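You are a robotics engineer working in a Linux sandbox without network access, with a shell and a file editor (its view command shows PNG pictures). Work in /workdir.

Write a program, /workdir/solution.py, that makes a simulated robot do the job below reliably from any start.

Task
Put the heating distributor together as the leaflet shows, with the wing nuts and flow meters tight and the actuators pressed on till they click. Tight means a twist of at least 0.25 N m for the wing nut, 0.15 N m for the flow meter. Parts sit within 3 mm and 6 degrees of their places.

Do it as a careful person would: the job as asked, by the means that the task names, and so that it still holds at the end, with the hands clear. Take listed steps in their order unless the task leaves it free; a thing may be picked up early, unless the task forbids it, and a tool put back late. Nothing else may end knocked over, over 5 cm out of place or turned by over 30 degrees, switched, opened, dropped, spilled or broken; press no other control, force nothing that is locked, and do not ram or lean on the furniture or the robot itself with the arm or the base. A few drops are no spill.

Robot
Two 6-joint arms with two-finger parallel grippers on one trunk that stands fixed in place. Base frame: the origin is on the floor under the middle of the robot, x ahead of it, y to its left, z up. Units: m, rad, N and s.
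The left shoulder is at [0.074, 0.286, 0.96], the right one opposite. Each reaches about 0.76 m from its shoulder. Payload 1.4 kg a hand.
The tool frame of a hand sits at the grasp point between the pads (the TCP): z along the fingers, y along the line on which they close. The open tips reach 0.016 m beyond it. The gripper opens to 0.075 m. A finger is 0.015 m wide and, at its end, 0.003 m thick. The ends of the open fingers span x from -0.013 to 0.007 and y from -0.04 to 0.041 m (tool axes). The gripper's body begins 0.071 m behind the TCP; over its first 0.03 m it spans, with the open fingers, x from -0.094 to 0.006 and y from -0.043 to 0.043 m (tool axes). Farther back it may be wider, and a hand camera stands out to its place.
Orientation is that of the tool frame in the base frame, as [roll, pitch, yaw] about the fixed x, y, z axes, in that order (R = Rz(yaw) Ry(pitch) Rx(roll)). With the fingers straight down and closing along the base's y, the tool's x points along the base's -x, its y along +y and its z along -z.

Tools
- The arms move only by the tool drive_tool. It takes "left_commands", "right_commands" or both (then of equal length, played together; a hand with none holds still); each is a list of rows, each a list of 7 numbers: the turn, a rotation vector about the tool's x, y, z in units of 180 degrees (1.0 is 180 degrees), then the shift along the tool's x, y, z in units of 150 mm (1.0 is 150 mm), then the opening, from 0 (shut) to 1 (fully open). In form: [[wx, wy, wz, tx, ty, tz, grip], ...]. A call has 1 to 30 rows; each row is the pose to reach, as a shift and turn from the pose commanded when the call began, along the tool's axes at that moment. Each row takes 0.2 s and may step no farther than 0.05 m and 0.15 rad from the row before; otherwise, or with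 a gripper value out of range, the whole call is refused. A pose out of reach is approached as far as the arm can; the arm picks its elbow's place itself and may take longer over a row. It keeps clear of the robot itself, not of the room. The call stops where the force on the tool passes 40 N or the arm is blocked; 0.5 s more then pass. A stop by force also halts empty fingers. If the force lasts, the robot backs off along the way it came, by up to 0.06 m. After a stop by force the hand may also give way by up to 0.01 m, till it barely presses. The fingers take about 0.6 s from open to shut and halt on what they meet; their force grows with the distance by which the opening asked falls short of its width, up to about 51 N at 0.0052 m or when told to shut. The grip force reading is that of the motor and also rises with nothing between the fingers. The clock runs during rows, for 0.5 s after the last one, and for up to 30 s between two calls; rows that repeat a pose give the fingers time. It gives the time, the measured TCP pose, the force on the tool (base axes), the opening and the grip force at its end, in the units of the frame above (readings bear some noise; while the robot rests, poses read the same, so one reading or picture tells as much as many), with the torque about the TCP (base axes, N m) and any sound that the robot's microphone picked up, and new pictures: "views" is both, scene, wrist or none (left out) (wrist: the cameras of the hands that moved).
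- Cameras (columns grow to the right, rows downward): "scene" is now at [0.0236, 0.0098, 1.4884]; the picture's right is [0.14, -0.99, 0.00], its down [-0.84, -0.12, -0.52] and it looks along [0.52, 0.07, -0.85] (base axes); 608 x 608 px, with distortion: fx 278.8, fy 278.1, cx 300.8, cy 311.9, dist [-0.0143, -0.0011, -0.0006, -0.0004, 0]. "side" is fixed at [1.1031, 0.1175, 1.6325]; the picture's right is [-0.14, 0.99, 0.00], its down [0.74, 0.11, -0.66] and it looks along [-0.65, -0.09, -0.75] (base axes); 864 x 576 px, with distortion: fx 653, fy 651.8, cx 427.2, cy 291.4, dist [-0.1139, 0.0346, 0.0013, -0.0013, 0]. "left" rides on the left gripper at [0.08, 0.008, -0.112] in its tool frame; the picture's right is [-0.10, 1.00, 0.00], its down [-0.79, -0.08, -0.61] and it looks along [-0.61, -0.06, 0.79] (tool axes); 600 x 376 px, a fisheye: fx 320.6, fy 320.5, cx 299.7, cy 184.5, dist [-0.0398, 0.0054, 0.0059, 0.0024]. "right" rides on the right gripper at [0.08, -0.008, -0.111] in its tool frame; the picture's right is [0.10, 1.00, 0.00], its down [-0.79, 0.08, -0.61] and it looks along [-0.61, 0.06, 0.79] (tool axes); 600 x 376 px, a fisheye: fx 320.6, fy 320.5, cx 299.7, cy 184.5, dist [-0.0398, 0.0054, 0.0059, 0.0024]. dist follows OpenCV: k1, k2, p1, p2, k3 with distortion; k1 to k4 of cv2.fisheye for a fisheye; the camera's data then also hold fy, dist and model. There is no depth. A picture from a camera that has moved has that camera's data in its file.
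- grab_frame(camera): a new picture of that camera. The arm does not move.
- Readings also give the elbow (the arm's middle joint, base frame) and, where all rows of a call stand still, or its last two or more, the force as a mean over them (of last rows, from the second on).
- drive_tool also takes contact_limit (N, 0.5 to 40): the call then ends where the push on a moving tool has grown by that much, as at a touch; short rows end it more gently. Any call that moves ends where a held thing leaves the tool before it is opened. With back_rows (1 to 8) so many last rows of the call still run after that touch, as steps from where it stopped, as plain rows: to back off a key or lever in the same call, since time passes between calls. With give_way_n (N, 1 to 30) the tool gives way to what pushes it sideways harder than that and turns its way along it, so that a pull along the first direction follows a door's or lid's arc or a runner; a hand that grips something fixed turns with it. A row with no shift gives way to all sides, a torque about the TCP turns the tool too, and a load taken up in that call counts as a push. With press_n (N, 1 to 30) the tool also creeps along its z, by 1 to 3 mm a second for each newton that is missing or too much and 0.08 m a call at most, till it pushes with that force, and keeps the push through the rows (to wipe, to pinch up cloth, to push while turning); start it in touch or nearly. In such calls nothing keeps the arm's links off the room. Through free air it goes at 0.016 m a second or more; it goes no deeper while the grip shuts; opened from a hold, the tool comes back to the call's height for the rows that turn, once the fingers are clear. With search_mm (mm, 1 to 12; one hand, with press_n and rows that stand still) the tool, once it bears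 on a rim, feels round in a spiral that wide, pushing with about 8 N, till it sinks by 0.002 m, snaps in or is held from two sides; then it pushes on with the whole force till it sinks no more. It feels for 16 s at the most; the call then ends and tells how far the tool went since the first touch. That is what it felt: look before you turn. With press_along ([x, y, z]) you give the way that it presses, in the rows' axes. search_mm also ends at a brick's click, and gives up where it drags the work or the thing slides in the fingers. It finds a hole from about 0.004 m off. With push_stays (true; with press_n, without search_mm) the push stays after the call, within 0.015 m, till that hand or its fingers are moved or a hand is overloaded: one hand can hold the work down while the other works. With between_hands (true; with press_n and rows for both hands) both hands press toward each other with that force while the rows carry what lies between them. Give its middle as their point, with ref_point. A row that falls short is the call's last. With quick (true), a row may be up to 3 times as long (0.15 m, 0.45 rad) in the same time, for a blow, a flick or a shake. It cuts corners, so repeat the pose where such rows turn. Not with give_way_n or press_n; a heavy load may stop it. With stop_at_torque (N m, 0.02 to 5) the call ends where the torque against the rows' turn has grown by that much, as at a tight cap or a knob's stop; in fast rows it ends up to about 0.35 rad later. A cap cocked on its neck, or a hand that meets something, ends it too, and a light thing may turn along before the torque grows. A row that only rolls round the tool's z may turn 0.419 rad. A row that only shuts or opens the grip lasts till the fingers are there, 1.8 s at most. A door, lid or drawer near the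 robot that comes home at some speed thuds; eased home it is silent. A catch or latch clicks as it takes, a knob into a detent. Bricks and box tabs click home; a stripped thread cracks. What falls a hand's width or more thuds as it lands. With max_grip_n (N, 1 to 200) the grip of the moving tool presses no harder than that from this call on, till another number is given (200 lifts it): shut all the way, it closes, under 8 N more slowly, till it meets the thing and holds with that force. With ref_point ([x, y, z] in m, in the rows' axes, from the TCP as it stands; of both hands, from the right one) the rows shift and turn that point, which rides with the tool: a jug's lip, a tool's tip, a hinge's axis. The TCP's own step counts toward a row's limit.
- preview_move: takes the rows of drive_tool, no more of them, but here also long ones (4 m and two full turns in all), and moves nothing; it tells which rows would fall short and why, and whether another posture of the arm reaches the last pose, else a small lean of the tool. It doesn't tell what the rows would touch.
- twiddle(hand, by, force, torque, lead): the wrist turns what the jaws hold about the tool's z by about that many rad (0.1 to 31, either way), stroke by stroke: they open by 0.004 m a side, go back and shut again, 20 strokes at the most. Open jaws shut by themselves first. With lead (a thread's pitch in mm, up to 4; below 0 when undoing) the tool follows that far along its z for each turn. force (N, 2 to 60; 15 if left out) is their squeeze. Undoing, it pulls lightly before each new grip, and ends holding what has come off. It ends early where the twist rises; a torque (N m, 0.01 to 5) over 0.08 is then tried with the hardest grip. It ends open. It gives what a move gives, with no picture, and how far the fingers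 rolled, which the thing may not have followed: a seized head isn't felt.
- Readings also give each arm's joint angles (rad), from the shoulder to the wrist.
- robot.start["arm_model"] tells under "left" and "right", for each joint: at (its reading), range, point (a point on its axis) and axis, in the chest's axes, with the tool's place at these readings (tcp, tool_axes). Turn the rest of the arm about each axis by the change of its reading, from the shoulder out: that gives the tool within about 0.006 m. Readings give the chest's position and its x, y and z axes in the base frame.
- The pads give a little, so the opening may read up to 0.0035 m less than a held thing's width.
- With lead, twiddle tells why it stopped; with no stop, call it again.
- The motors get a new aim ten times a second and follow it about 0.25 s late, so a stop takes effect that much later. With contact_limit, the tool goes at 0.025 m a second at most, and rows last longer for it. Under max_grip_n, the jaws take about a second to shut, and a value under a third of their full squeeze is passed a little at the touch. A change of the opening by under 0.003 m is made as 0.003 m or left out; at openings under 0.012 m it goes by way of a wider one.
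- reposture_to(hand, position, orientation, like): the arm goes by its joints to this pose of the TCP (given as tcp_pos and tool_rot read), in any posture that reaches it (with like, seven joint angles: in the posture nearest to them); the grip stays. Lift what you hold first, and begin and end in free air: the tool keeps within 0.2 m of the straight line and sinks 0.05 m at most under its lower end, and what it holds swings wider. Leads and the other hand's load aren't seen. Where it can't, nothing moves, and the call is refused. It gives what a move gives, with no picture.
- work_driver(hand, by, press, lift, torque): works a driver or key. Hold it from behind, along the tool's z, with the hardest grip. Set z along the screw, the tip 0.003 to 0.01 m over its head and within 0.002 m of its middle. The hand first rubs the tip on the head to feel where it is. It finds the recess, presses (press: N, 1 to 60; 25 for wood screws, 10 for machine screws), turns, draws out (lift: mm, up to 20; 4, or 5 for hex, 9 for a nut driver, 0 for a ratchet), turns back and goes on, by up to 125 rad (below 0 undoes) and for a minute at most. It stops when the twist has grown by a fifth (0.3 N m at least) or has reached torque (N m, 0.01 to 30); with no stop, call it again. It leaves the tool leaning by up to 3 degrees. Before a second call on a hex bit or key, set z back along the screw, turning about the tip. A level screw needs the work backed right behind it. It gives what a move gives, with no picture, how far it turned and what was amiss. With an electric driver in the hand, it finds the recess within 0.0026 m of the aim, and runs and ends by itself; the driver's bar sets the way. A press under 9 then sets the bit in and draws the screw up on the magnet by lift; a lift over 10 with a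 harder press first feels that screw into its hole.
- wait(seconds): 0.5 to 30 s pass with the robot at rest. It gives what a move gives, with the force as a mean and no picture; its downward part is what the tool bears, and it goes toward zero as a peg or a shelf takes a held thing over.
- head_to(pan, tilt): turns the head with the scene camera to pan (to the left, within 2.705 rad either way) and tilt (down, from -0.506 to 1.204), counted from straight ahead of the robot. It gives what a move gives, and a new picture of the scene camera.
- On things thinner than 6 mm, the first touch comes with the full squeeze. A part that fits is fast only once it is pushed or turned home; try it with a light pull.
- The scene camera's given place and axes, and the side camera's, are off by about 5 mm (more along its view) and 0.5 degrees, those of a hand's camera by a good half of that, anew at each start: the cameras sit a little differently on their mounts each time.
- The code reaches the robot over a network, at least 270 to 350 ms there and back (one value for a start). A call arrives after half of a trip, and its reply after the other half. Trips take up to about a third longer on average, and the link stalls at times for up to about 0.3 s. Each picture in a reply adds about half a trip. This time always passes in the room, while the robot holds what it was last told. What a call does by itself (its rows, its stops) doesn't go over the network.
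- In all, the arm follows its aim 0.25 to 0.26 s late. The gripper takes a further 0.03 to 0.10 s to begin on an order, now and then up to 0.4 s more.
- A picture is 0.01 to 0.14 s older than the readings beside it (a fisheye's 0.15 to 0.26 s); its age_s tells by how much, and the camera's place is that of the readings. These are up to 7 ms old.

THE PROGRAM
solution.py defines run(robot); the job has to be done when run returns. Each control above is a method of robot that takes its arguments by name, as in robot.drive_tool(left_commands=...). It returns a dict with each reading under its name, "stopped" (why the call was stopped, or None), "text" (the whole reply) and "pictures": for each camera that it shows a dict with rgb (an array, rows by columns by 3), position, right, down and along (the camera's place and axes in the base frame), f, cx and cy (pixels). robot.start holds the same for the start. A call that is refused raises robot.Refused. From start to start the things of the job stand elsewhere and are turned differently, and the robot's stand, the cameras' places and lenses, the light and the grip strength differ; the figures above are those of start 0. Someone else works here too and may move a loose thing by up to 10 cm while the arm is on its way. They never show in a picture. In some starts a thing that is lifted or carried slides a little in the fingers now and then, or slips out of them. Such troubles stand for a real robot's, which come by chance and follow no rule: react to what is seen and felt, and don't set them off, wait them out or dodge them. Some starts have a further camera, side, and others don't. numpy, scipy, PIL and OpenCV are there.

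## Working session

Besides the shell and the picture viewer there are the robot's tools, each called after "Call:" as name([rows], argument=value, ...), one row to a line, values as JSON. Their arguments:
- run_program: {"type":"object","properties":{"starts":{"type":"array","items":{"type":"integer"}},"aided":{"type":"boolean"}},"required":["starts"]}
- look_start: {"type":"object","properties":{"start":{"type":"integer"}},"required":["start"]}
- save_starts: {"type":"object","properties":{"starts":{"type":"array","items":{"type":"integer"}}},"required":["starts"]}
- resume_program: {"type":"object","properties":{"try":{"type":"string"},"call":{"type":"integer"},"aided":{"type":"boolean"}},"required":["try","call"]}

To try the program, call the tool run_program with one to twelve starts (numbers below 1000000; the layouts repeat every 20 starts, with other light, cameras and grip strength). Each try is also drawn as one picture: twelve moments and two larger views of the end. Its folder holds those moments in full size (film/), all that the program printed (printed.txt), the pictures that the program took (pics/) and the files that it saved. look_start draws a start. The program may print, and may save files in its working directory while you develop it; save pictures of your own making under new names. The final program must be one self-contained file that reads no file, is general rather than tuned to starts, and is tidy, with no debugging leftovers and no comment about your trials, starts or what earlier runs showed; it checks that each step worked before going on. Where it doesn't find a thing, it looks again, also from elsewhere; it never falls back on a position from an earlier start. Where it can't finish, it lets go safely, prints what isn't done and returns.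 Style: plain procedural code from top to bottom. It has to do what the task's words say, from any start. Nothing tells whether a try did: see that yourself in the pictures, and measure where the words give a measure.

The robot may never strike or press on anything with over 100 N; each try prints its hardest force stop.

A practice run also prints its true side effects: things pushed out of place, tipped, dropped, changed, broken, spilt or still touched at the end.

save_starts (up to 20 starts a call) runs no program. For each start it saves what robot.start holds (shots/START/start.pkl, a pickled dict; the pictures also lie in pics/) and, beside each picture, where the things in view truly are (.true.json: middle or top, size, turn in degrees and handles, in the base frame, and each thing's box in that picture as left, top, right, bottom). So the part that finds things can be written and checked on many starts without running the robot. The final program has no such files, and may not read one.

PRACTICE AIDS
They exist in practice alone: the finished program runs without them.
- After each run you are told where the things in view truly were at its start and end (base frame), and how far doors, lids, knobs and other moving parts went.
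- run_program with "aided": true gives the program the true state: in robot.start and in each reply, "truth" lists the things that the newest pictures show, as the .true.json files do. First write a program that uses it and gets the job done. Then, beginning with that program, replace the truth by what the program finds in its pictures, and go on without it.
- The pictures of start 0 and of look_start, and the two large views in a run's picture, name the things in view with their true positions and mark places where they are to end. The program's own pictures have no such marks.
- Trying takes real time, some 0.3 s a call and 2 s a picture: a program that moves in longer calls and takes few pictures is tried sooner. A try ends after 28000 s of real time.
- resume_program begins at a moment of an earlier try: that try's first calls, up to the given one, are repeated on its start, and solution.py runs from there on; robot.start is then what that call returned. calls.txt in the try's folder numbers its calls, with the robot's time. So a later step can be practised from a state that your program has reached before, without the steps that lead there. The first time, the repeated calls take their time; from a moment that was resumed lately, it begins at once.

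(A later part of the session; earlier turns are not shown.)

```bash
cd /workdir && cat src/p1_base.py
```

```text
"""Assemble the heating distributor: bars, straps, wing nuts, flow meters, actuators.

Lengths are in metres unless a name or docstring says mm. A pose is a 4x4 matrix in the base frame.
"""
import functools
import itertools
from types import SimpleNamespace

import cv2
import numpy as np
from scipy import ndimage
from scipy.optimize import least_squares
from scipy.spatial import ConvexHull
from scipy.spatial.transform import Rotation

TABLE = 0.74
HANDS = ('left', 'right')
Y, Z = np.eye(3)[1:]
S = SimpleNamespace()


class Setback(Exception):
    """A step did not work out; the caller looks again and retries."""


def failure(hand, text):
    """A setback for which the hand's last target is to blame, so that the next plan prefers another."""
    S.arm[hand].failures += [S.arm[hand].target] * (S.arm[hand].target is not None)
    return Setback(text)


# ---------------------------------------------------------------- geometry

def unit(v):
    return v / (np.linalg.norm(v, axis=-1, keepdims=True) + 1e-12)


def spin(axis, angle):
    """Rotation matrix about the x (0), y (1) or z (2) axis."""
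    i, j = (axis + 1) % 3, (axis + 2) % 3
    matrix = np.eye(3)
    matrix[i, i] = matrix[j, j] = np.cos(angle)
    matrix[j, i] = np.sin(angle)
    matrix[i, j] = -matrix[j, i]
    return matrix


def pose(position=(0, 0, 0), rotation=np.eye(3)):
    matrix = np.eye(4)
    matrix[:3, :3], matrix[:3, 3] = rotation, position
    return matrix


def inverse(a):
    return pose(-a[:3, :3].T @ a[:3, 3], a[:3, :3].T)


def apply(a, points):
    return np.asarray(points, float) @ a[:3, :3].T + a[:3, 3]


def to_vector(a):
    return np.r_[a[:3, 3], Rotation.from_matrix(a[:3, :3]).as_rotvec()]


def from_vector(v):
    return pose(v[:3], Rotation.from_rotvec(np.array(v[3:], float)).as_matrix())


def lifted(a, height):
    return pose(Z * height) @ a


def backed(a, distance):
    return a @ pose(-Z * distance)


def turned_about(where, centre, angle):
    return pose(centre, spin(2, angle)) @ pose(-centre) @ where


def apart(a, b):
    """Distance and angle between two poses."""
    step = to_vector(inverse(a) @ b)
    return np.linalg.norm(step[:3]), np.linalg.norm(step[3:])


def heading(v):
    return np.arctan2(v[1], v[0])


def levelled(where):
    return pose(np.r_[where[:2, 3], TABLE], spin(2, heading(where[:3, 0])))


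# ---------------------------------------------------------------- arm kinematics
# Joints: base yaw, shoulder, elbow, wrist pitch, wrist yaw, roll.

BASE = {'left': np.array([0.06, 0.3, 0.96]), 'right': np.array([0.06, -0.3, 0.96])}
SIGN = {'left': np.array([-1, 1, 1, 1, -1, -1]), 'right': np.ones(6)}
LOW = np.array([-2.5, -1.535, 0.33, -1.535, -1.535, -2.059])
HIGH = np.array([2.5, 2.059, 3.054, 1.535, 1.535, 2.059])
AXES = (2, 1, 1, 1, 0, 2)
LINKS = np.array([[0.02, 0, 0], [0, 0, 0.264], [-0.06, 0, 0.245], [0, 0, 0.074], [0, 0, 0], [0.044, 0, 0.1663]])
FRICTION = np.array([[-4.8, -24, -20, -15, -13.7, -12], [3.4, 17, 14, 14, 12.7, 10]]) / 1000
STIFFNESS = np.array([80, 80, 80, 10, 10, 10])
BAR_CENTRE, BAR_WEIGHT = np.array([-0.016, 0, 0]), 7.5
BACKLASH = np.array([0.0029, 0.001, 0.0004, 0.0008, 0.0023, 0.0008])


def chain(hand, q):
    """The tool pose, and a point on and the direction of each joint axis."""
    rotation, point, points, axes = S.arm[hand].base[:3, :3], apply(S.arm[hand].base, BASE[hand]), [], []
    for axis, angle, link in zip(AXES, q, LINKS):
        points.append(point)
        axes.append(rotation[:, axis])
        rotation = rotation @ spin(axis, angle)
        point = point + rotation @ link
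    return pose(point, rotation), np.array(points), np.array(axes)


def forward(hand, q):
    return chain(hand, q)[0]


def as_read(hand, q):
    """The tool pose that the robot itself reckons from its motors' angles."""
    return inverse(S.arm[hand].base) @ forward(hand, q)


def offsets(hand, q):
    """By how much the joints stand off their motors' angles: a constant, and the sag under the arm's weight."""
    moments = np.cumsum(([8.5, 5.3, 1.76] * np.sin(np.cumsum(q[1:4]) - [0, 0.24, 0]))[::-1])[::-1]
    return S.arm[hand].offset + np.r_[0, [0.0007, 0.0003, 0.005] * (moments - [7.7, 5.2, 0]), 0, 0]


def solve_many(hand, tools):
    """Joint angles for an array of tool poses; a pose out of reach gets a straight elbow."""
    tools = inverse(S.arm[hand].base) @ tools
    rotation = tools[..., :3, :3]
    wrist = tools[..., :3, 3] - rotation @ LINKS[5] - BASE[hand]
    yaw = np.arctan2(wrist[..., 1], wrist[..., 0])
    ahead = np.cos(yaw) * rotation[..., 0, 2] + np.sin(yaw) * rotation[..., 1, 2]
    aside = np.cos(yaw)[..., None] * rotation[..., 1, :] - np.sin(yaw)[..., None] * rotation[..., 0, :]
    pitch = np.arctan2(ahead, rotation[..., 2, 2]) % (2 * np.pi)
    out = np.hypot(wrist[..., 0], wrist[..., 1]) - LINKS[0, 0] - LINKS[3, 2] * np.sin(pitch)
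    up = wrist[..., 2] - LINKS[3, 2] * np.cos(pitch)
    upper, fore = LINKS[1, 2], np.hypot(LINKS[2, 0], LINKS[2, 2])
    bend = np.arccos(np.clip((out ** 2 + up ** 2 - upper ** 2 - fore ** 2) / (2 * upper * fore), -1, 1))
    shoulder = np.arctan2(out, up) - np.arctan2(fore * np.sin(bend), upper + fore * np.cos(bend))
    elbow = bend + np.arctan2(-LINKS[2, 0], LINKS[2, 2])
    return np.stack([yaw, shoulder, elbow, pitch - shoulder - elbow, -np.arcsin(np.clip(aside[..., 2], -1, 1)),
                     np.arctan2(aside[..., 0], aside[..., 1])], -1)


def solve_joints(hand, tool, margin=0.0):
    """Joint angles that reach a tool pose and stay `margin` inside their limits, or None."""
    q = solve_many(hand, tool)
    return q if slack(hand, q) >= margin else None


def slack(hand, q):
    """How far the joints are from their limits, as the motors read them; 0.01 m of spare reach counts as 0.1 rad."""
    read = q - S.arm[hand].offset
    return np.minimum(np.minimum(read - LOW, HIGH - read).min(-1), 0.64 * (read[..., 2] - 0.24) ** 2)


def pointing(azimuth, tilt=0.0, roll=0.0):
    """Tool rotation with the fingers down, tipped towards an azimuth; at no roll the camera trails."""
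    return spin(2, azimuth) @ spin(1, -tilt) @ spin(2, roll) @ np.diag([-1.0, 1, -1])


def bearing(hand, point):
    return heading(point - BASE[hand])


def radius(hand, point):
    return np.linalg.norm((point - BASE[hand])[:2])


def nearer_hand(point):
    return min(HANDS, key=lambda hand: radius(hand, point))


def remoteness(point):
    return radius(nearer_hand(point), point)


# ---------------------------------------------------------------- moving the arms
# A joint stops short of its aim by its friction and yields to loads, so the aims run ahead of the path.

def begin(robot):
    S.robot, S.reply, S.things, S.arm, S.cast, S.balance = robot, robot.start, [], {}, {}, {}
    S.random, S.head, S.blanks, S.snapped = np.random.default_rng(0), np.eye(4), [], False
    for hand in HANDS:
        S.arm[hand] = SimpleNamespace(offset=np.zeros(6), base=np.eye(4), mount=np.eye(4), side=np.zeros(6),
                                      lag=FRICTION.copy(), aim=None, width=0.075, load=None, hold=None, taken=None,
                                      weight=0.0, squeeze=200, gripped=0.0, view=None, target=None, failures=[])
        command(hand, readings(hand))


def jacobian(hand, q, point):
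    _, points, axes = chain(hand, q)
    return np.hstack([np.cross(axes, point - points), axes]).T


def readings(hand):
    """The motors' angles, refined by the steadier reading of the tool's pose."""
    q = SIGN[hand] * (np.array(S.reply[hand + '_joint angles'])[[0, 1, 3, 4, 5, 6]] - [0, 0, 0, 0, np.pi / 2, 0])
    tool, weight = as_read(hand, q), np.repeat([8.0, 1.5], 3)
    turn = Rotation.from_euler('xyz', S.reply[hand + '_tool_rot']) * Rotation.from_matrix(tool[:3, :3].T)
    miss = weight * np.r_[S.reply[hand + '_tcp_pos'] - tool[:3, 3], turn.as_rotvec()]
    effect = weight[:, None] * jacobian(hand, q, forward(hand, q)[:3, 3])
    return q + np.linalg.solve(effect.T @ effect + 0.2 * np.eye(6), effect.T @ miss)


def joints(hand):
    q = readings(hand)
    return q + offsets(hand, q) - BACKLASH * S.arm[hand].side


def tool_pose(hand):
    return forward(hand, joints(hand))


def opening(hand):
    return S.reply[hand + '_opening']


def command(hand, aim):
    """Give the motors an aim outright. Rows count from the last aim, which a stop changes and small errors carry off."""
    S.arm[hand].aim, tool = aim, as_read(hand, aim)
    try:
        S.reply = S.robot.reposture_to(hand=hand, position=tool[:3, 3].tolist(), like=list(S.reply[hand + '_joint angles']),
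                                       orientation=Rotation.from_matrix(tool[:3, :3]).as_euler('xyz').tolist())
    except S.robot.Refused:
        pass


def drive(hand, aims, width=None, **options):
    """Send motor aims as rows. Returns whether all of them were played."""
    arm = S.arm[hand]
    steps = [] if width is None or abs(width - arm.width) < 0.001 else [arm.aim]
    arm.width = arm.width if width is None else float(np.clip(width, 0, 0.075))
    for before, after in zip([arm.aim] + list(aims), aims):
        distance, angle = apart(forward(hand, before), forward(hand, after))
        count = int(max(distance / 0.04, angle / 0.125, np.abs(after - before).max() / 0.2) / (3 if 'quick' in options else 1)) + 1
        steps += list(np.linspace(before, after, count + 1)[1:])
    for first in range(0, len(steps), 30):
        part, start = steps[first:first + 30], inverse(forward(hand, arm.aim))
        rows = [np.r_[to_vector(start @ forward(hand, q))[[3, 4, 5, 0, 1, 2]], arm.width] for q in part]
        rows = np.array(rows) / [np.pi, np.pi, np.pi, 0.15, 0.15, 0.15, 0.075]
        S.reply = S.robot.drive_tool(**{hand + '_commands': rows.tolist()}, **options)
        arm.aim = part[-1]
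        done = not S.reply['stopped'] and 'out of reach' not in S.reply['text']
        S.snapped |= 'snap' in S.reply['text'] or 'click' in S.reply['text']
        slipped = 'left the tool' in (S.reply['stopped'] or '')
        if not done:
            command(hand, readings(hand))
        if arm.load and not arm.width and (slipped or opening(hand) < 0.003):
            lost, arm.load, arm.weight = arm.load, None, 0
            lose(lost, tool_pose(hand) @ arm.hold)
            raise Setback('the %s slipped from the fingers' % lost.kind)
        if not done:
            return False
    return True


def aim_for(hand, q, lead, push=0.0):
    """The aim that brings the joints to `q` from the side `lead`, bearing the load and pushing down (per joint, in N)."""
    arm, tool = S.arm[hand], forward(hand, q)
    aim = q - offsets(hand, q) + arm.lag.mean(0) + lead * (arm.lag[1] - arm.lag[0]) / 2
    aim += BACKLASH * np.where(lead == 0, arm.side, lead) - push * jacobian(hand, q, tool[:3, 3])[2] / STIFFNESS
    if arm.weight:
        aim += arm.weight * jacobian(hand, q, apply(tool @ arm.hold, BAR_CENTRE))[2] / STIFFNESS
    return np.clip(aim, LOW + 0.01, HIGH - 0.01)


def follow(hand, path, width=None, free=True, push=0.0, pushing=False):
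    """Move through joint positions, one row each. A free move teaches how far the joints lag.

    A push builds up over the first rows, unless the hand is pushing already.
    """
    arm = S.arm[hand]
    before = readings(hand)
    start = last = joints(hand)
    lead, side, aims = np.zeros(6), arm.side, []
    for q in path:
        moving = np.abs(q - last) > 0.0011
        lead, last = np.where(moving, np.sign(q - last), lead), np.where(moving, q, last)
        aims += [] if aims or pushing else [aim_for(hand, start, 0.7 * lead)]
        aims.append(aim_for(hand, q, lead, push * (1 if pushing else min(1, len(aims) / min(len(path), 4)))))
    done = drive(hand, aims + aims[-1:], width)
    moved = readings(hand) - before
    arm.side = np.where(np.abs(np.array(path) - start).max(0) > 0.03, lead, np.clip(side + moved / BACKLASH, -1, 1))
    if free and done:
        miss = np.clip(path[-1] - joints(hand), -0.02, 0.02)
        arm.lag = np.clip(arm.lag + 0.4 * miss * [lead < 0, lead > 0], FRICTION - 0.02, FRICTION + 0.02)
    return done


def straight(hand, start, goal, stride=0.01):
    """Joint positions along a straight line of the tool, or None."""
    distance, angle = apart(start, goal)
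    count = int(max(distance / stride, angle / (6 * stride))) + 1
    step = to_vector(inverse(start) @ goal)
    path = [solve_joints(hand, start @ from_vector(step * k / count)) for k in range(1, count + 1)]
    return None if any(q is None for q in path) else path


def shift(hand, goal, stride=0.01, **options):
    path = straight(hand, tool_pose(hand), goal, stride)
    if path is None:
        raise failure(hand, 'the %s arm cannot go straight to its goal' % hand)
    return follow(hand, path, **options)


def settle(hand, goal, point, way, within, slop=(0.004, 0.03)):
    """Bring a point of the tool frame onto the line along `way` through its goal.

    The last millimetres are left to the wrist, which sticks least. `slop` is the error along the line and the
    angle that may remain.
    """
    across = np.eye(3) - np.outer(way, way)
    for attempt in range(7):
        q = joints(hand)
        tool = forward(hand, q)
        miss = apply(goal, point) - apply(tool, point)
        rough = abs(miss @ way) > slop[0] or apart(tool, goal)[1] > slop[1] or np.linalg.norm(across @ miss) > 0.005
        if rough and attempt < 3:
            shift(hand, goal, 0.005)
        elif np.linalg.norm(across @ miss) > within:
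            effect = across @ jacobian(hand, q, apply(tool, point))[:3, 3:5]
            q[3:5] += np.linalg.solve(effect.T @ effect + 1e-4 * np.eye(2), effect.T @ miss)
            follow(hand, [q])
        else:
            break


def set_jaws(hand, width, force=200):
    """Open or shut the fingers, with the joints slack."""
    drive(hand, [aim_for(hand, joints(hand), np.zeros(6))] * 2, width, max_grip_n=force)
```

```bash
cd /workdir && cat src/p7_skills.py
```

```text
# ---------------------------------------------------------------- picking and placing

def fitting(base, seats, entry, rest, turns, play, pushes, grip):
    """How a kind is fitted: on what, where, how far above its seat it enters and first comes to rest, into how many
    equal turns its symmetry is split, how far off it still goes in, with what pushes, and how hard it is held."""
    return SimpleNamespace(**locals())


FITTINGS = {'red bar': fitting('stand', [(0, 0.055, 0.067)], 0.02, 0, 1, 0.0025, (2, 5, 8), 200),
            'blue bar': fitting('stand', [(0, -0.055, 0.067)], 0.02, 0, 1, 0.0025, (2, 5, 8), 200),
            'strap': fitting('stand', [(x, 0, 0.0735) for x in (-0.105, 0.105)], 0.0205, 0, 2, 0.0013, (0.5, 2.5), 200),
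            'nut': fitting('stand', [(x, 0, 0.0895) for x in (-0.105, 0.105)], 0.0165, 0.008, 24, 0.0011, (1, 3), 200),
            'meter': fitting('red bar', [(x, 0, 0.018) for x in (0, -0.05, 0.05)], 0.01, 0.005, 24, 0.0011, (1, 3), 40),
            'actuator': fitting('blue bar', [(x, 0, 0.017) for x in (0, -0.05, 0.05)], 0.011, 0.001, 24, 0.0011, (1.5, 4), 40)}


def base_of(kind):
    return things_of(FITTINGS[kind].base)[0]


def put_in_place(kinds):
    for kind in kinds:
        for thing in things_of(kind):
            if thing.place is not None:
                thing.pose = base_of(kind).pose @ thing.place


def locate_stand(view, kind):
    """Refit the stand together with the bars that lie in it, and then the bar that carries a kind."""
    stand = things_of('stand')[0]
    members = [(stand, np.eye(4))] + [(bar, bar.place) for bar in things_of(*BARS) if bar.place is not None]
    sightings = [(view, thing.shape, relative, scene_around(view, thing, S.arm[view.camera].load)) for thing, relative in members]
    found = fit(sightings, levelled(stand.pose), (0.006, 0.006, 0.004, 0.015, 0.015, 0.03))
    say('stand', round(found.share, 2), found.hits, err(stand.pose, found.pose), mm(np.sqrt(np.diag(found.spread))))
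    if found.share < 0.4:
        guess = match_at(view, gains(view, *[thing for thing, _ in members]), 'stand', middle(stand), 0.1)[1]
        moved = fit(sightings, guess, (0.01, 0.01, 0.004, 0.015, 0.015, 0.06), (16, 12, 8, 5, 3, 2, 2))
        found = moved if moved.share > 0.55 and moved.hits > 1.5 * found.hits + 40 else found
    stand.pose = found.pose
    put_in_place(FITTINGS)
    if base_of(kind) is not stand:
        bar = base_of(kind)
        bar.pose = fit_thing(view, bar, (0.001, 0.0007, 0.0005, 0.002, 0.002, 0.003), (4, 3, 2, 2)).pose
        say('bar', err(stand.pose @ bar.place, bar.pose))
        put_in_place([kind])


def locate_load(view):
    """Refit what the hand holds: close to how it was taken, unless the picture shows that it has slid."""
    arm = S.arm[view.camera]
    thing = arm.load
    others, across = scene_around(view, thing), view.tool[:3, 1]
    doubt = np.array([0.001, 0.0005, 0.001, 0.008, 0.008 if thing.kind in SMALL else 0.03, 0.008])
    found = fit([(view, thing.shape, arm.taken, others)], view.tool, doubt, (8, 5, 3, 2, 2))
    level = unit(np.cross(across, Z))
    pads = pose(apply(view.tool, 0.008 * Z), np.array([level, across, np.cross(level, across)]).T)
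    between = inverse(pads) @ view.tool @ arm.taken
    slid = fit([(view, thing.shape, between, others)], pads, doubt * [0.5 if thing.kind == 'nut' else 4, 1.5, 4, 2, 10, 2],
               (20, 16, 12, 8, 5, 3, 2, 2))
    say('load', round(found.share, 2), found.hits, err(np.eye(4), inverse(view.tool) @ found.pose), 'slid', round(slid.share, 2), slid.hits, err(pads, slid.pose))
    if slid.share > max(0.45, found.share + 0.15) and slid.hits > found.hits:
        thing.pose = slid.pose @ between
        arm.taken = inverse(view.tool) @ thing.pose
    else:
        thing.pose = found.pose @ arm.taken
    arm.hold = inverse(view.tool) @ centred(view, thing.kind, thing.pose)
    if apart(view.tool @ arm.hold, thing.pose)[0] > 0.003:
        arm.taken = arm.taken @ inverse(thing.pose) @ view.tool @ arm.hold


def approach(hand, thing, relative, width, stages):
    """Bring the hand to a pose in a loose thing's frame, looking before each stage: (distance left, tolerance).

    A thing that was found again just where a close picture had failed to show it is taken to be there.
    """
    known = thing.pose = settled(thing.kind, thing.pose)
    travel(hand, solve_many(hand, backed(known @ relative, 0.04)), width=width)
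    for distance, within in stages:
        view, thing.pose = look(hand), known
        there = track(view, thing)
        snap(view, 'locate')
        if not there and np.linalg.norm(middle(thing) - thing.doubted) > 0.008:
            thing.seen, thing.doubted = 1.0, middle(thing)
            raise failure(hand, 'the %s is not where it was' % thing.kind)
        if np.any(apart(known @ relative, thing.pose @ relative) > np.array([0.012, 0.2])):
            thing.seen = 0.1 if posture_of(thing.kind, thing.pose) != posture_of(thing.kind, known) else 1.0
            raise Setback('the %s does not lie as expected' % thing.kind)
        goal = thing.pose @ relative
        settle(hand, backed(goal, distance), 0.01 * Z, goal[:3, 2], within, (0.002 + distance / 5, 0.04))


def pick(plan, thing):
    """Take a thing and lift it. A lying nut is held gently, and by its wing tips only with the fingers on the table."""
    hand, grasp, arm = plan.hand, plan.grasp, S.arm[plan.hand]
    by_tips = thing.kind == 'nut' and grasp.width > 0.03
    approach(hand, thing, plan.turn @ grasp.tool, plan.width, [(0.018, 0.002), (0, 0.001), (0, 0.0006)][:3 if by_tips else 2])
    if by_tips:
        lower(hand, 0.004, (1,))
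    say('at grasp', err(np.eye(4), inverse(thing.pose @ plan.turn @ grasp.tool) @ tool_pose(hand)))
    arm.hold = inverse(tool_pose(hand)) @ thing.pose @ plan.turn
    arm.squeeze = 7 if thing.kind == 'nut' and not grasp.fits else FITTINGS[thing.kind].grip
    set_jaws(hand, 0, arm.squeeze)
    say('closed', opening(hand), S.reply[hand + '_grasp_force'], force(hand))
    if opening(hand) < 0.003 or not grasp.rough and abs(opening(hand) - grasp.width) > 0.004:
        set_jaws(hand, plan.width)
        thing.seen = 1.0
        S.blanks.append(middle(thing))
        raise failure(hand, 'the fingers missed the ' + thing.kind)
    arm.hold = arm.taken = pose((0, -(arm.hold @ grasp.tool)[1, 3], 0)) @ arm.hold
    arm.load, arm.weight, arm.gripped = thing, BAR_WEIGHT * (thing.kind in BARS), opening(hand)
    shift(hand, lifted(tool_pose(hand), 0.035), 0.006)
    if grasp.fits:
        view = look(hand)
        locate_load(view)
        snap(view, 'held')
        arm.taken = arm.hold


def nod(hand, rise, push=0.0):
    """Raise or lower the hand by the shoulder alone, so that the other joints stay as they are."""
    q, shoulder = joints(hand), np.eye(6)[1]
    turn = rise / jacobian(hand, q, forward(hand, q)[:3, 3])[2, 1]
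    follow(hand, [q + shoulder * turn * k / 4 for k in range(1, 5)], free=False, push=push * shoulder)


def lower(hand, depth, pushes):
    """Nod down by `depth`, leaning on what is in the way with one push after another. Returns whether it got there."""
    goal = tool_pose(hand)[2, 3] - depth
    for push in pushes:
        nod(hand, goal - tool_pose(hand)[2, 3], push)
        say('  lower', push, mm(tool_pose(hand)[2, 3] - goal), S.reply[hand + '_ft_force'])
        if tool_pose(hand)[2, 3] < goal + 0.002:
            return True
    return False


def withdraw(hand):
    """Take the hand a little way back, or else up."""
    for goal in (backed(tool_pose(hand), 0.035), lifted(tool_pose(hand), 0.035)):
        path = straight(hand, tool_pose(hand), goal, 0.008)
        if path and follow(hand, path):
            return


def release(hand, extra=0.011):
    arm = S.arm[hand]
    thing, arm.weight = arm.load, 0
    thing.pose = tool_pose(hand) @ arm.hold
    set_jaws(hand, 0, arm.squeeze)
    set_jaws(hand, opening(hand) + extra)
    arm.load = None
    withdraw(hand)


def lay(hand, where, rest):
    """Leave the load on the table at a pose, from which it settles to another."""
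    arm = S.arm[hand]
    thing, tool = arm.load, where @ inverse(arm.hold)
    travel(hand, solve_many(hand, lifted(tool, 0.03)))
    shift(hand, lifted(tool, 0.003), 0.005, free=False)
    lower(hand, tool_pose(hand)[2, 3] - tool[2, 3] + 0.005, (2, 5) if thing.kind in BARS else (1,))
    release(hand, ROLLING_ROOM if thing.kind in BARS and apart(where, rest)[1] > 0.1 else 0.011)
    thing.pose, thing.seen, thing.tumbled = rest, 1.0, thing.tumbled or apart(where, rest)[1] > 0.1
    say('laid', near(thing))


def put_aside(hand):
    """Leave the load on a free place of the table, or else on whatever is below it."""
    arm = S.arm[hand]
    thing, grasp = arm.load, new_grasp(inverse(arm.hold), opening(hand), 0)
    stops, thing.tumbled = stopovers(thing, tool_pose(hand)[:3, 3], None), True
    costs = way_costs(thing, np.array([stop[0] for stop in stops]), slice(0, 0), hand, grasp)
    costs += [stop[1] + 12 * max(0.42, radius(hand, stop[0][:3, 3])) for stop in stops]
    for k in np.argsort(costs)[:min(300, np.isfinite(costs).sum())]:
        if lies_free(thing, stops[k][0]) and room_for(hand, grasp, thing, stops[k][0], grasp.width + 0.011) >= 0:
            return lay(hand, stops[k][0], stops[k][2])
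    for _ in range(10):
        if not lower(hand, 0.02, (2,)):
            break
    release(hand)
    lose(thing, thing.pose)


def nudges(thing, where):
    """Ways to move a thing with a fingertip, on top of it or behind it: (cost, start, stroke, push, the thing's shift)."""
    points, found = apply(where, load_points(thing.kind)), []
    top, raised = points[points[:, 2] > points[:, 2].max() - 0.001].mean(0), points[points[:, 2] > points[:, 2].min() + 0.005]
    for way in np.array([spin(2, angle)[:, 0] for angle in np.arange(24) * np.pi / 12]):
        rolling = np.linalg.norm(np.cross(way, where[:3, 2])) if thing.kind in SMALL[1:] else 0
        behind = np.r_[top[:2], points[:, 2].min() + 0.005] - way * (((top - points) @ way).max() + 0.014)
        for start, length, push in ((top - 0.003 * way, 0.06 - 0.045 * rolling ** 2, 3), (behind, 0.06, 0), (behind, 0.035, 0)):
            rooms = [gap(raised + way * length * k / 4, 0, [thing], 0.04, 0) for k in range(5)]
            if min(rooms) > min(0.004, rooms[0] - 0.001) and on_map(S.table, top + way * length) > 0.04 + 0.05 * rolling:
                nearer = [max(0.5, remoteness(point)) for point in (top, top + way * length)]
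                cost = 100 * (nearer[1] - nearer[0] + rooms[0] - rooms[-1]) + (6 * rolling if push else 1)
                found.append((cost, start, way * (length + 0.012 * (not push)), push, way * length))
    return found


def drag(thing):
    """Bring a thing that cannot be taken nearer or into the open with the shut fingertips. Returns whether it could."""
    where, options = settled(thing.kind, thing.pose), []
    attitudes = np.radians(list(itertools.product(range(-120, 121, 15), range(0, 73, 6), (0, 45, -45, 90, -90, 105, -105))))
    for hand in HANDS if thing.kind not in BARS else ():
        rotations = np.array([pointing(bearing(hand, middle(thing)) + swing, tilt, roll) for swing, tilt, roll in attitudes])
        lowest = [-0.001, 0, 0.015] - np.clip(4 * rotations[:, 2], -1, 1) * [0.0065, 0.003, 0]
        hands = np.array([pose(-rotation @ corner, rotation) for rotation, corner in zip(rotations, lowest)])
        awkward = 0.5 * np.abs(attitudes[:, 0]) + attitudes[:, 1] + np.abs(np.cos(attitudes[:, 2]))
        for cost, start, stroke, push, moved in nudges(thing, where):
            tools = pose(start) @ hands
            costs = cost + awkward + 2 * np.maximum(reach_cost(hand, tools, 0.03), reach_cost(hand, pose(stroke) @ tools, 0.03))
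            options += [(costs[k], hand, tools[k], stroke, push, moved) for k in np.argsort(costs)[:200] if np.isfinite(costs[k])]
    for _, hand, tool, stroke, push, moved in sorted(options, key=lambda option: option[0]):
        stages = [(pose(stroke * k / 4) @ tool, [thing] * bool(k or push)) for k in range(5)] + [(backed(tool, 0.025), [])]
        if all(arm_gap(hand, solve_many(hand, stage), 0, left_out) > 0.001 for stage, left_out in stages):
            say('drag', thing.kind, hand, tilts(tool), push, mm(stroke))
            relative = inverse(where) @ lifted(tool, 0.007 * bool(push))
            approach(hand, thing, relative, 0, [(0.01, 0.002), (0, 0.0015)])
            tool, thing.seen = lifted(thing.pose @ relative, -0.007 * bool(push)), 1.0
            path = straight(hand, tool, pose(stroke) @ tool, 0.004)
            if path is None:
                raise failure(hand, 'the %s is out of reach' % thing.kind)
            follow(hand, [solve_many(hand, tool)] * 4, free=False, push=push)
            follow(hand, path, free=False, push=push, pushing=True)
            nod(hand, 0.03)
            thing.pose = pose(moved) @ thing.pose
            S.arm[hand].failures.append(tool)
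            say('dragged', near(thing))
            return True
    return False


# ---------------------------------------------------------------- bringing a part into its seat

def height_over(hand, where):
    """How far the load is above a pose on its base."""
    arm = S.arm[hand]
    return (tool_pose(hand) @ arm.hold)[2, 3] - (base_of(arm.load.kind).pose @ where)[2, 3]


def likeness(first, second):
    """How alike the load looks in two pictures of the hand that holds it; far below 1 if it has turned in the fingers."""
    arm = S.arm[second.camera]
    spots = pixels(second, apply(second.tool @ arm.hold, skin(arm.load.shape, 0.002) * [0.9, 0.7, 0.9])).T[::-1]
    shades = [ndimage.map_coordinates(view.linear.mean(-1), spots, order=1, mode='nearest') for view in (first, second)]
    return np.corrcoef(np.log(np.array(shades) + 0.01))[0, 1]


def side_play(hand):
    """How far the hand gets when it is eased up and moved gently from side to side."""
    tool, reached = lifted(tool_pose(hand), 0.002), []
    for side in (0.006, -0.006, 0):
        shift(hand, tool @ pose(Y * side), 0.004, free=False)
        reached.append(tool_pose(hand)[:3, 3])
    say('side play', mm((reached[0] - reached[1]) @ tool[:3, 1]), mm(reached[2] - tool[:3, 3]))
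    return (reached[0] - reached[1]) @ tool[:3, 1]


def hover(hand, entry, looks):
    """Hold the load just over a pose on its base, on the arc that the shoulder takes.

    Gives where that arc arrives on the pose's level, in the base's frame.
    """
    arm, kind = S.arm[hand], S.arm[hand].load.kind
    tip = Z * 0.012 * (kind == 'strap')
    for _ in range(looks):
        view = arm.view = look(hand)
        locate_stand(view, kind)
        locate_load(view)
        snap(view, 'hover')
        point, target = apply(arm.hold, tip), apply(base_of(kind).pose @ entry, tip)
        way = unit(jacobian(hand, joints(hand), target)[:3, 1])
        goal = pose(0.005 * way / way[2]) @ base_of(kind).pose @ entry @ inverse(arm.hold)
        before = apply(tool_pose(hand), point)
        say('hover', err(tool_pose(hand) @ arm.hold, goal @ arm.hold), near(arm.load))
        settle(hand, goal, point, way, FITTINGS[kind].play / 2, (0.003, 0.035))
        if np.linalg.norm(apply(tool_pose(hand), point) - before) < 0.003:
            break
    now = apply(tool_pose(hand), point)
    return apply(inverse(base_of(kind).pose), now + way * (target[2] - now[2]) / way[2])


def enter(hand, seat):
    """Bring the load over its seat and feel it in, trying the likeliest spot that is left each time.

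    Pictures tell least along the line of sight; the height at which the load meets a stud shows the error on that line.
    """
    arm, kind = S.arm[hand], S.arm[hand].load.kind
    fits = FITTINGS[kind]
    entry = lifted(seat, fits.entry)
    travel(hand, solve_many(hand, lifted(base_of(kind).pose @ entry, 0.018) @ inverse(arm.hold)))
    if kind == 'meter':
        hover(hand, pose(0.008 * Y) @ entry, 2)
        lower(hand, height_over(hand, entry) + 0.008, fits.pushes)
        say('rim at', mm(height_over(hand, entry)), near(arm.load))
        entry = lifted(entry, np.clip(height_over(hand, entry), -0.006, 0.006))
        nod(hand, 0.006)
    spots = np.stack(np.meshgrid(*[np.arange(-0.0075, 0.0076, 0.0003)] * 2, [0]), -1)[:, :, 0]
    ahead = unit(np.cross(tool_pose(hand)[:3, 1], Z))
    along, across = np.moveaxis(spots @ base_of(kind).pose[:3, :3].T @ np.array([ahead, np.cross(Z, ahead)]).T, -1, 0)

    def odds(centre, length, width):
        return np.exp(-0.5 * (((along - centre) / length) ** 2 + (across / width) ** 2))

    chance = odds(0, 0.0015, 0.0009) + 0.15 * odds(0, 0.004, 0.001) + 0.04 * odds(0, 0.003, 0.003)
    for attempt in range(6 if kind in BARS else 18):
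        aim = spots.reshape(-1, 3)[ndimage.gaussian_filter(chance, fits.play / 0.0005, mode='constant').argmax()]
        earlier, landing = arm.view, hover(hand, pose(aim) @ entry, 2 if attempt else 4) - entry[:3, 3]
        say('likeness', attempt and round(likeness(earlier, arm.view), 2))
        if attempt and kind == 'nut' and likeness(earlier, arm.view) < 0.5:
            break
        inside = lower(hand, height_over(hand, entry) + min(0.008, fits.entry - fits.rest - 0.0005), fits.pushes)
        say('PECK', kind, attempt, mm(aim[:2]), mm(landing[:2]), inside, mm(height_over(hand, entry)), where_truly(hand, seat))
        height, sight = height_over(hand, entry), (tool_pose(hand) @ arm.hold)[:3, 3] - arm.view.pose[:3, 3]
        if height < -0.0035 and side_play(hand) < 0.007 if kind == 'nut' else inside:
            return
        if not attempt and kind in ('nut', 'strap'):
            chance += odds(np.clip(height * (sight @ ahead) / sight[2], -0.006, 0.006), 0.0015, 0.0009)
        chance *= 1 - 0.85 * np.exp(-(np.linalg.norm((spots - landing)[..., :2], axis=-1) / fits.play) ** 4)
        nod(hand, 0.005 + 0.01 * inside - height_over(hand, entry))
        if inside or abs(opening(hand) - arm.gripped) > 0.003:
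            break
    raise failure(hand, 'the %s does not go into its seat' % kind)


def set_down(hand, seat):
    """Take the load, which has entered its seat, all the way down and let go."""
    fits = FITTINGS[S.arm[hand].load.kind]
    rest = lifted(seat, fits.rest)
    if fits.entry - fits.rest > 0.012:
        shift(hand, lifted(tool_pose(hand), -height_over(hand, rest) - 0.002), 0.004, free=False)
    if not fits.rest or height_over(hand, rest) > 0.003:
        lower(hand, height_over(hand, rest) + 0.002, fits.pushes[:2])
    release(hand)


def check_place(hand, thing):
    """Make sure by pictures that a thing sits where it was put; if not, it counts as loose again."""
    for roll in (None, 0, 1.5, -1.5):
        view = look(hand) if roll is None else look_at(middle(thing), roll, 0.24)
        if view:
            place, thing.place = thing.place, None
            locate_stand(view, thing.kind)
            thing.place, thing.pose = place, base_of(thing.kind).pose @ place
            found = confirm(view, gains(view, thing), thing, thing.pose)
            off = to_vector(inverse(thing.pose) @ found.pose)
            snap(view, 'placed')
            say('PLACED', thing.kind, '%.2f %.2f %d' % (found.share, found.score, found.hits), mm(off[:3]), deg(off[3:]), near(thing))
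            limit = [0.004] * 3 + [0.15, 0.15, 4] if thing.kind in SMALL else [0.0022, 0.003, 0.003, 0.04, 0.06, 0.08]
            if found.share > 0.4 and found.hits > 20 and (np.abs(off) < limit).all():
                thing.place = place @ pose(off[:3] * [1, 0.5, 0] * (thing.kind in BARS))
                return
    thing.place, thing.pose, thing.seen = None, found.pose, 1.0 if found.rating < 1 else 0.2
    raise Setback('the %s does not sit right' % thing.kind)
```

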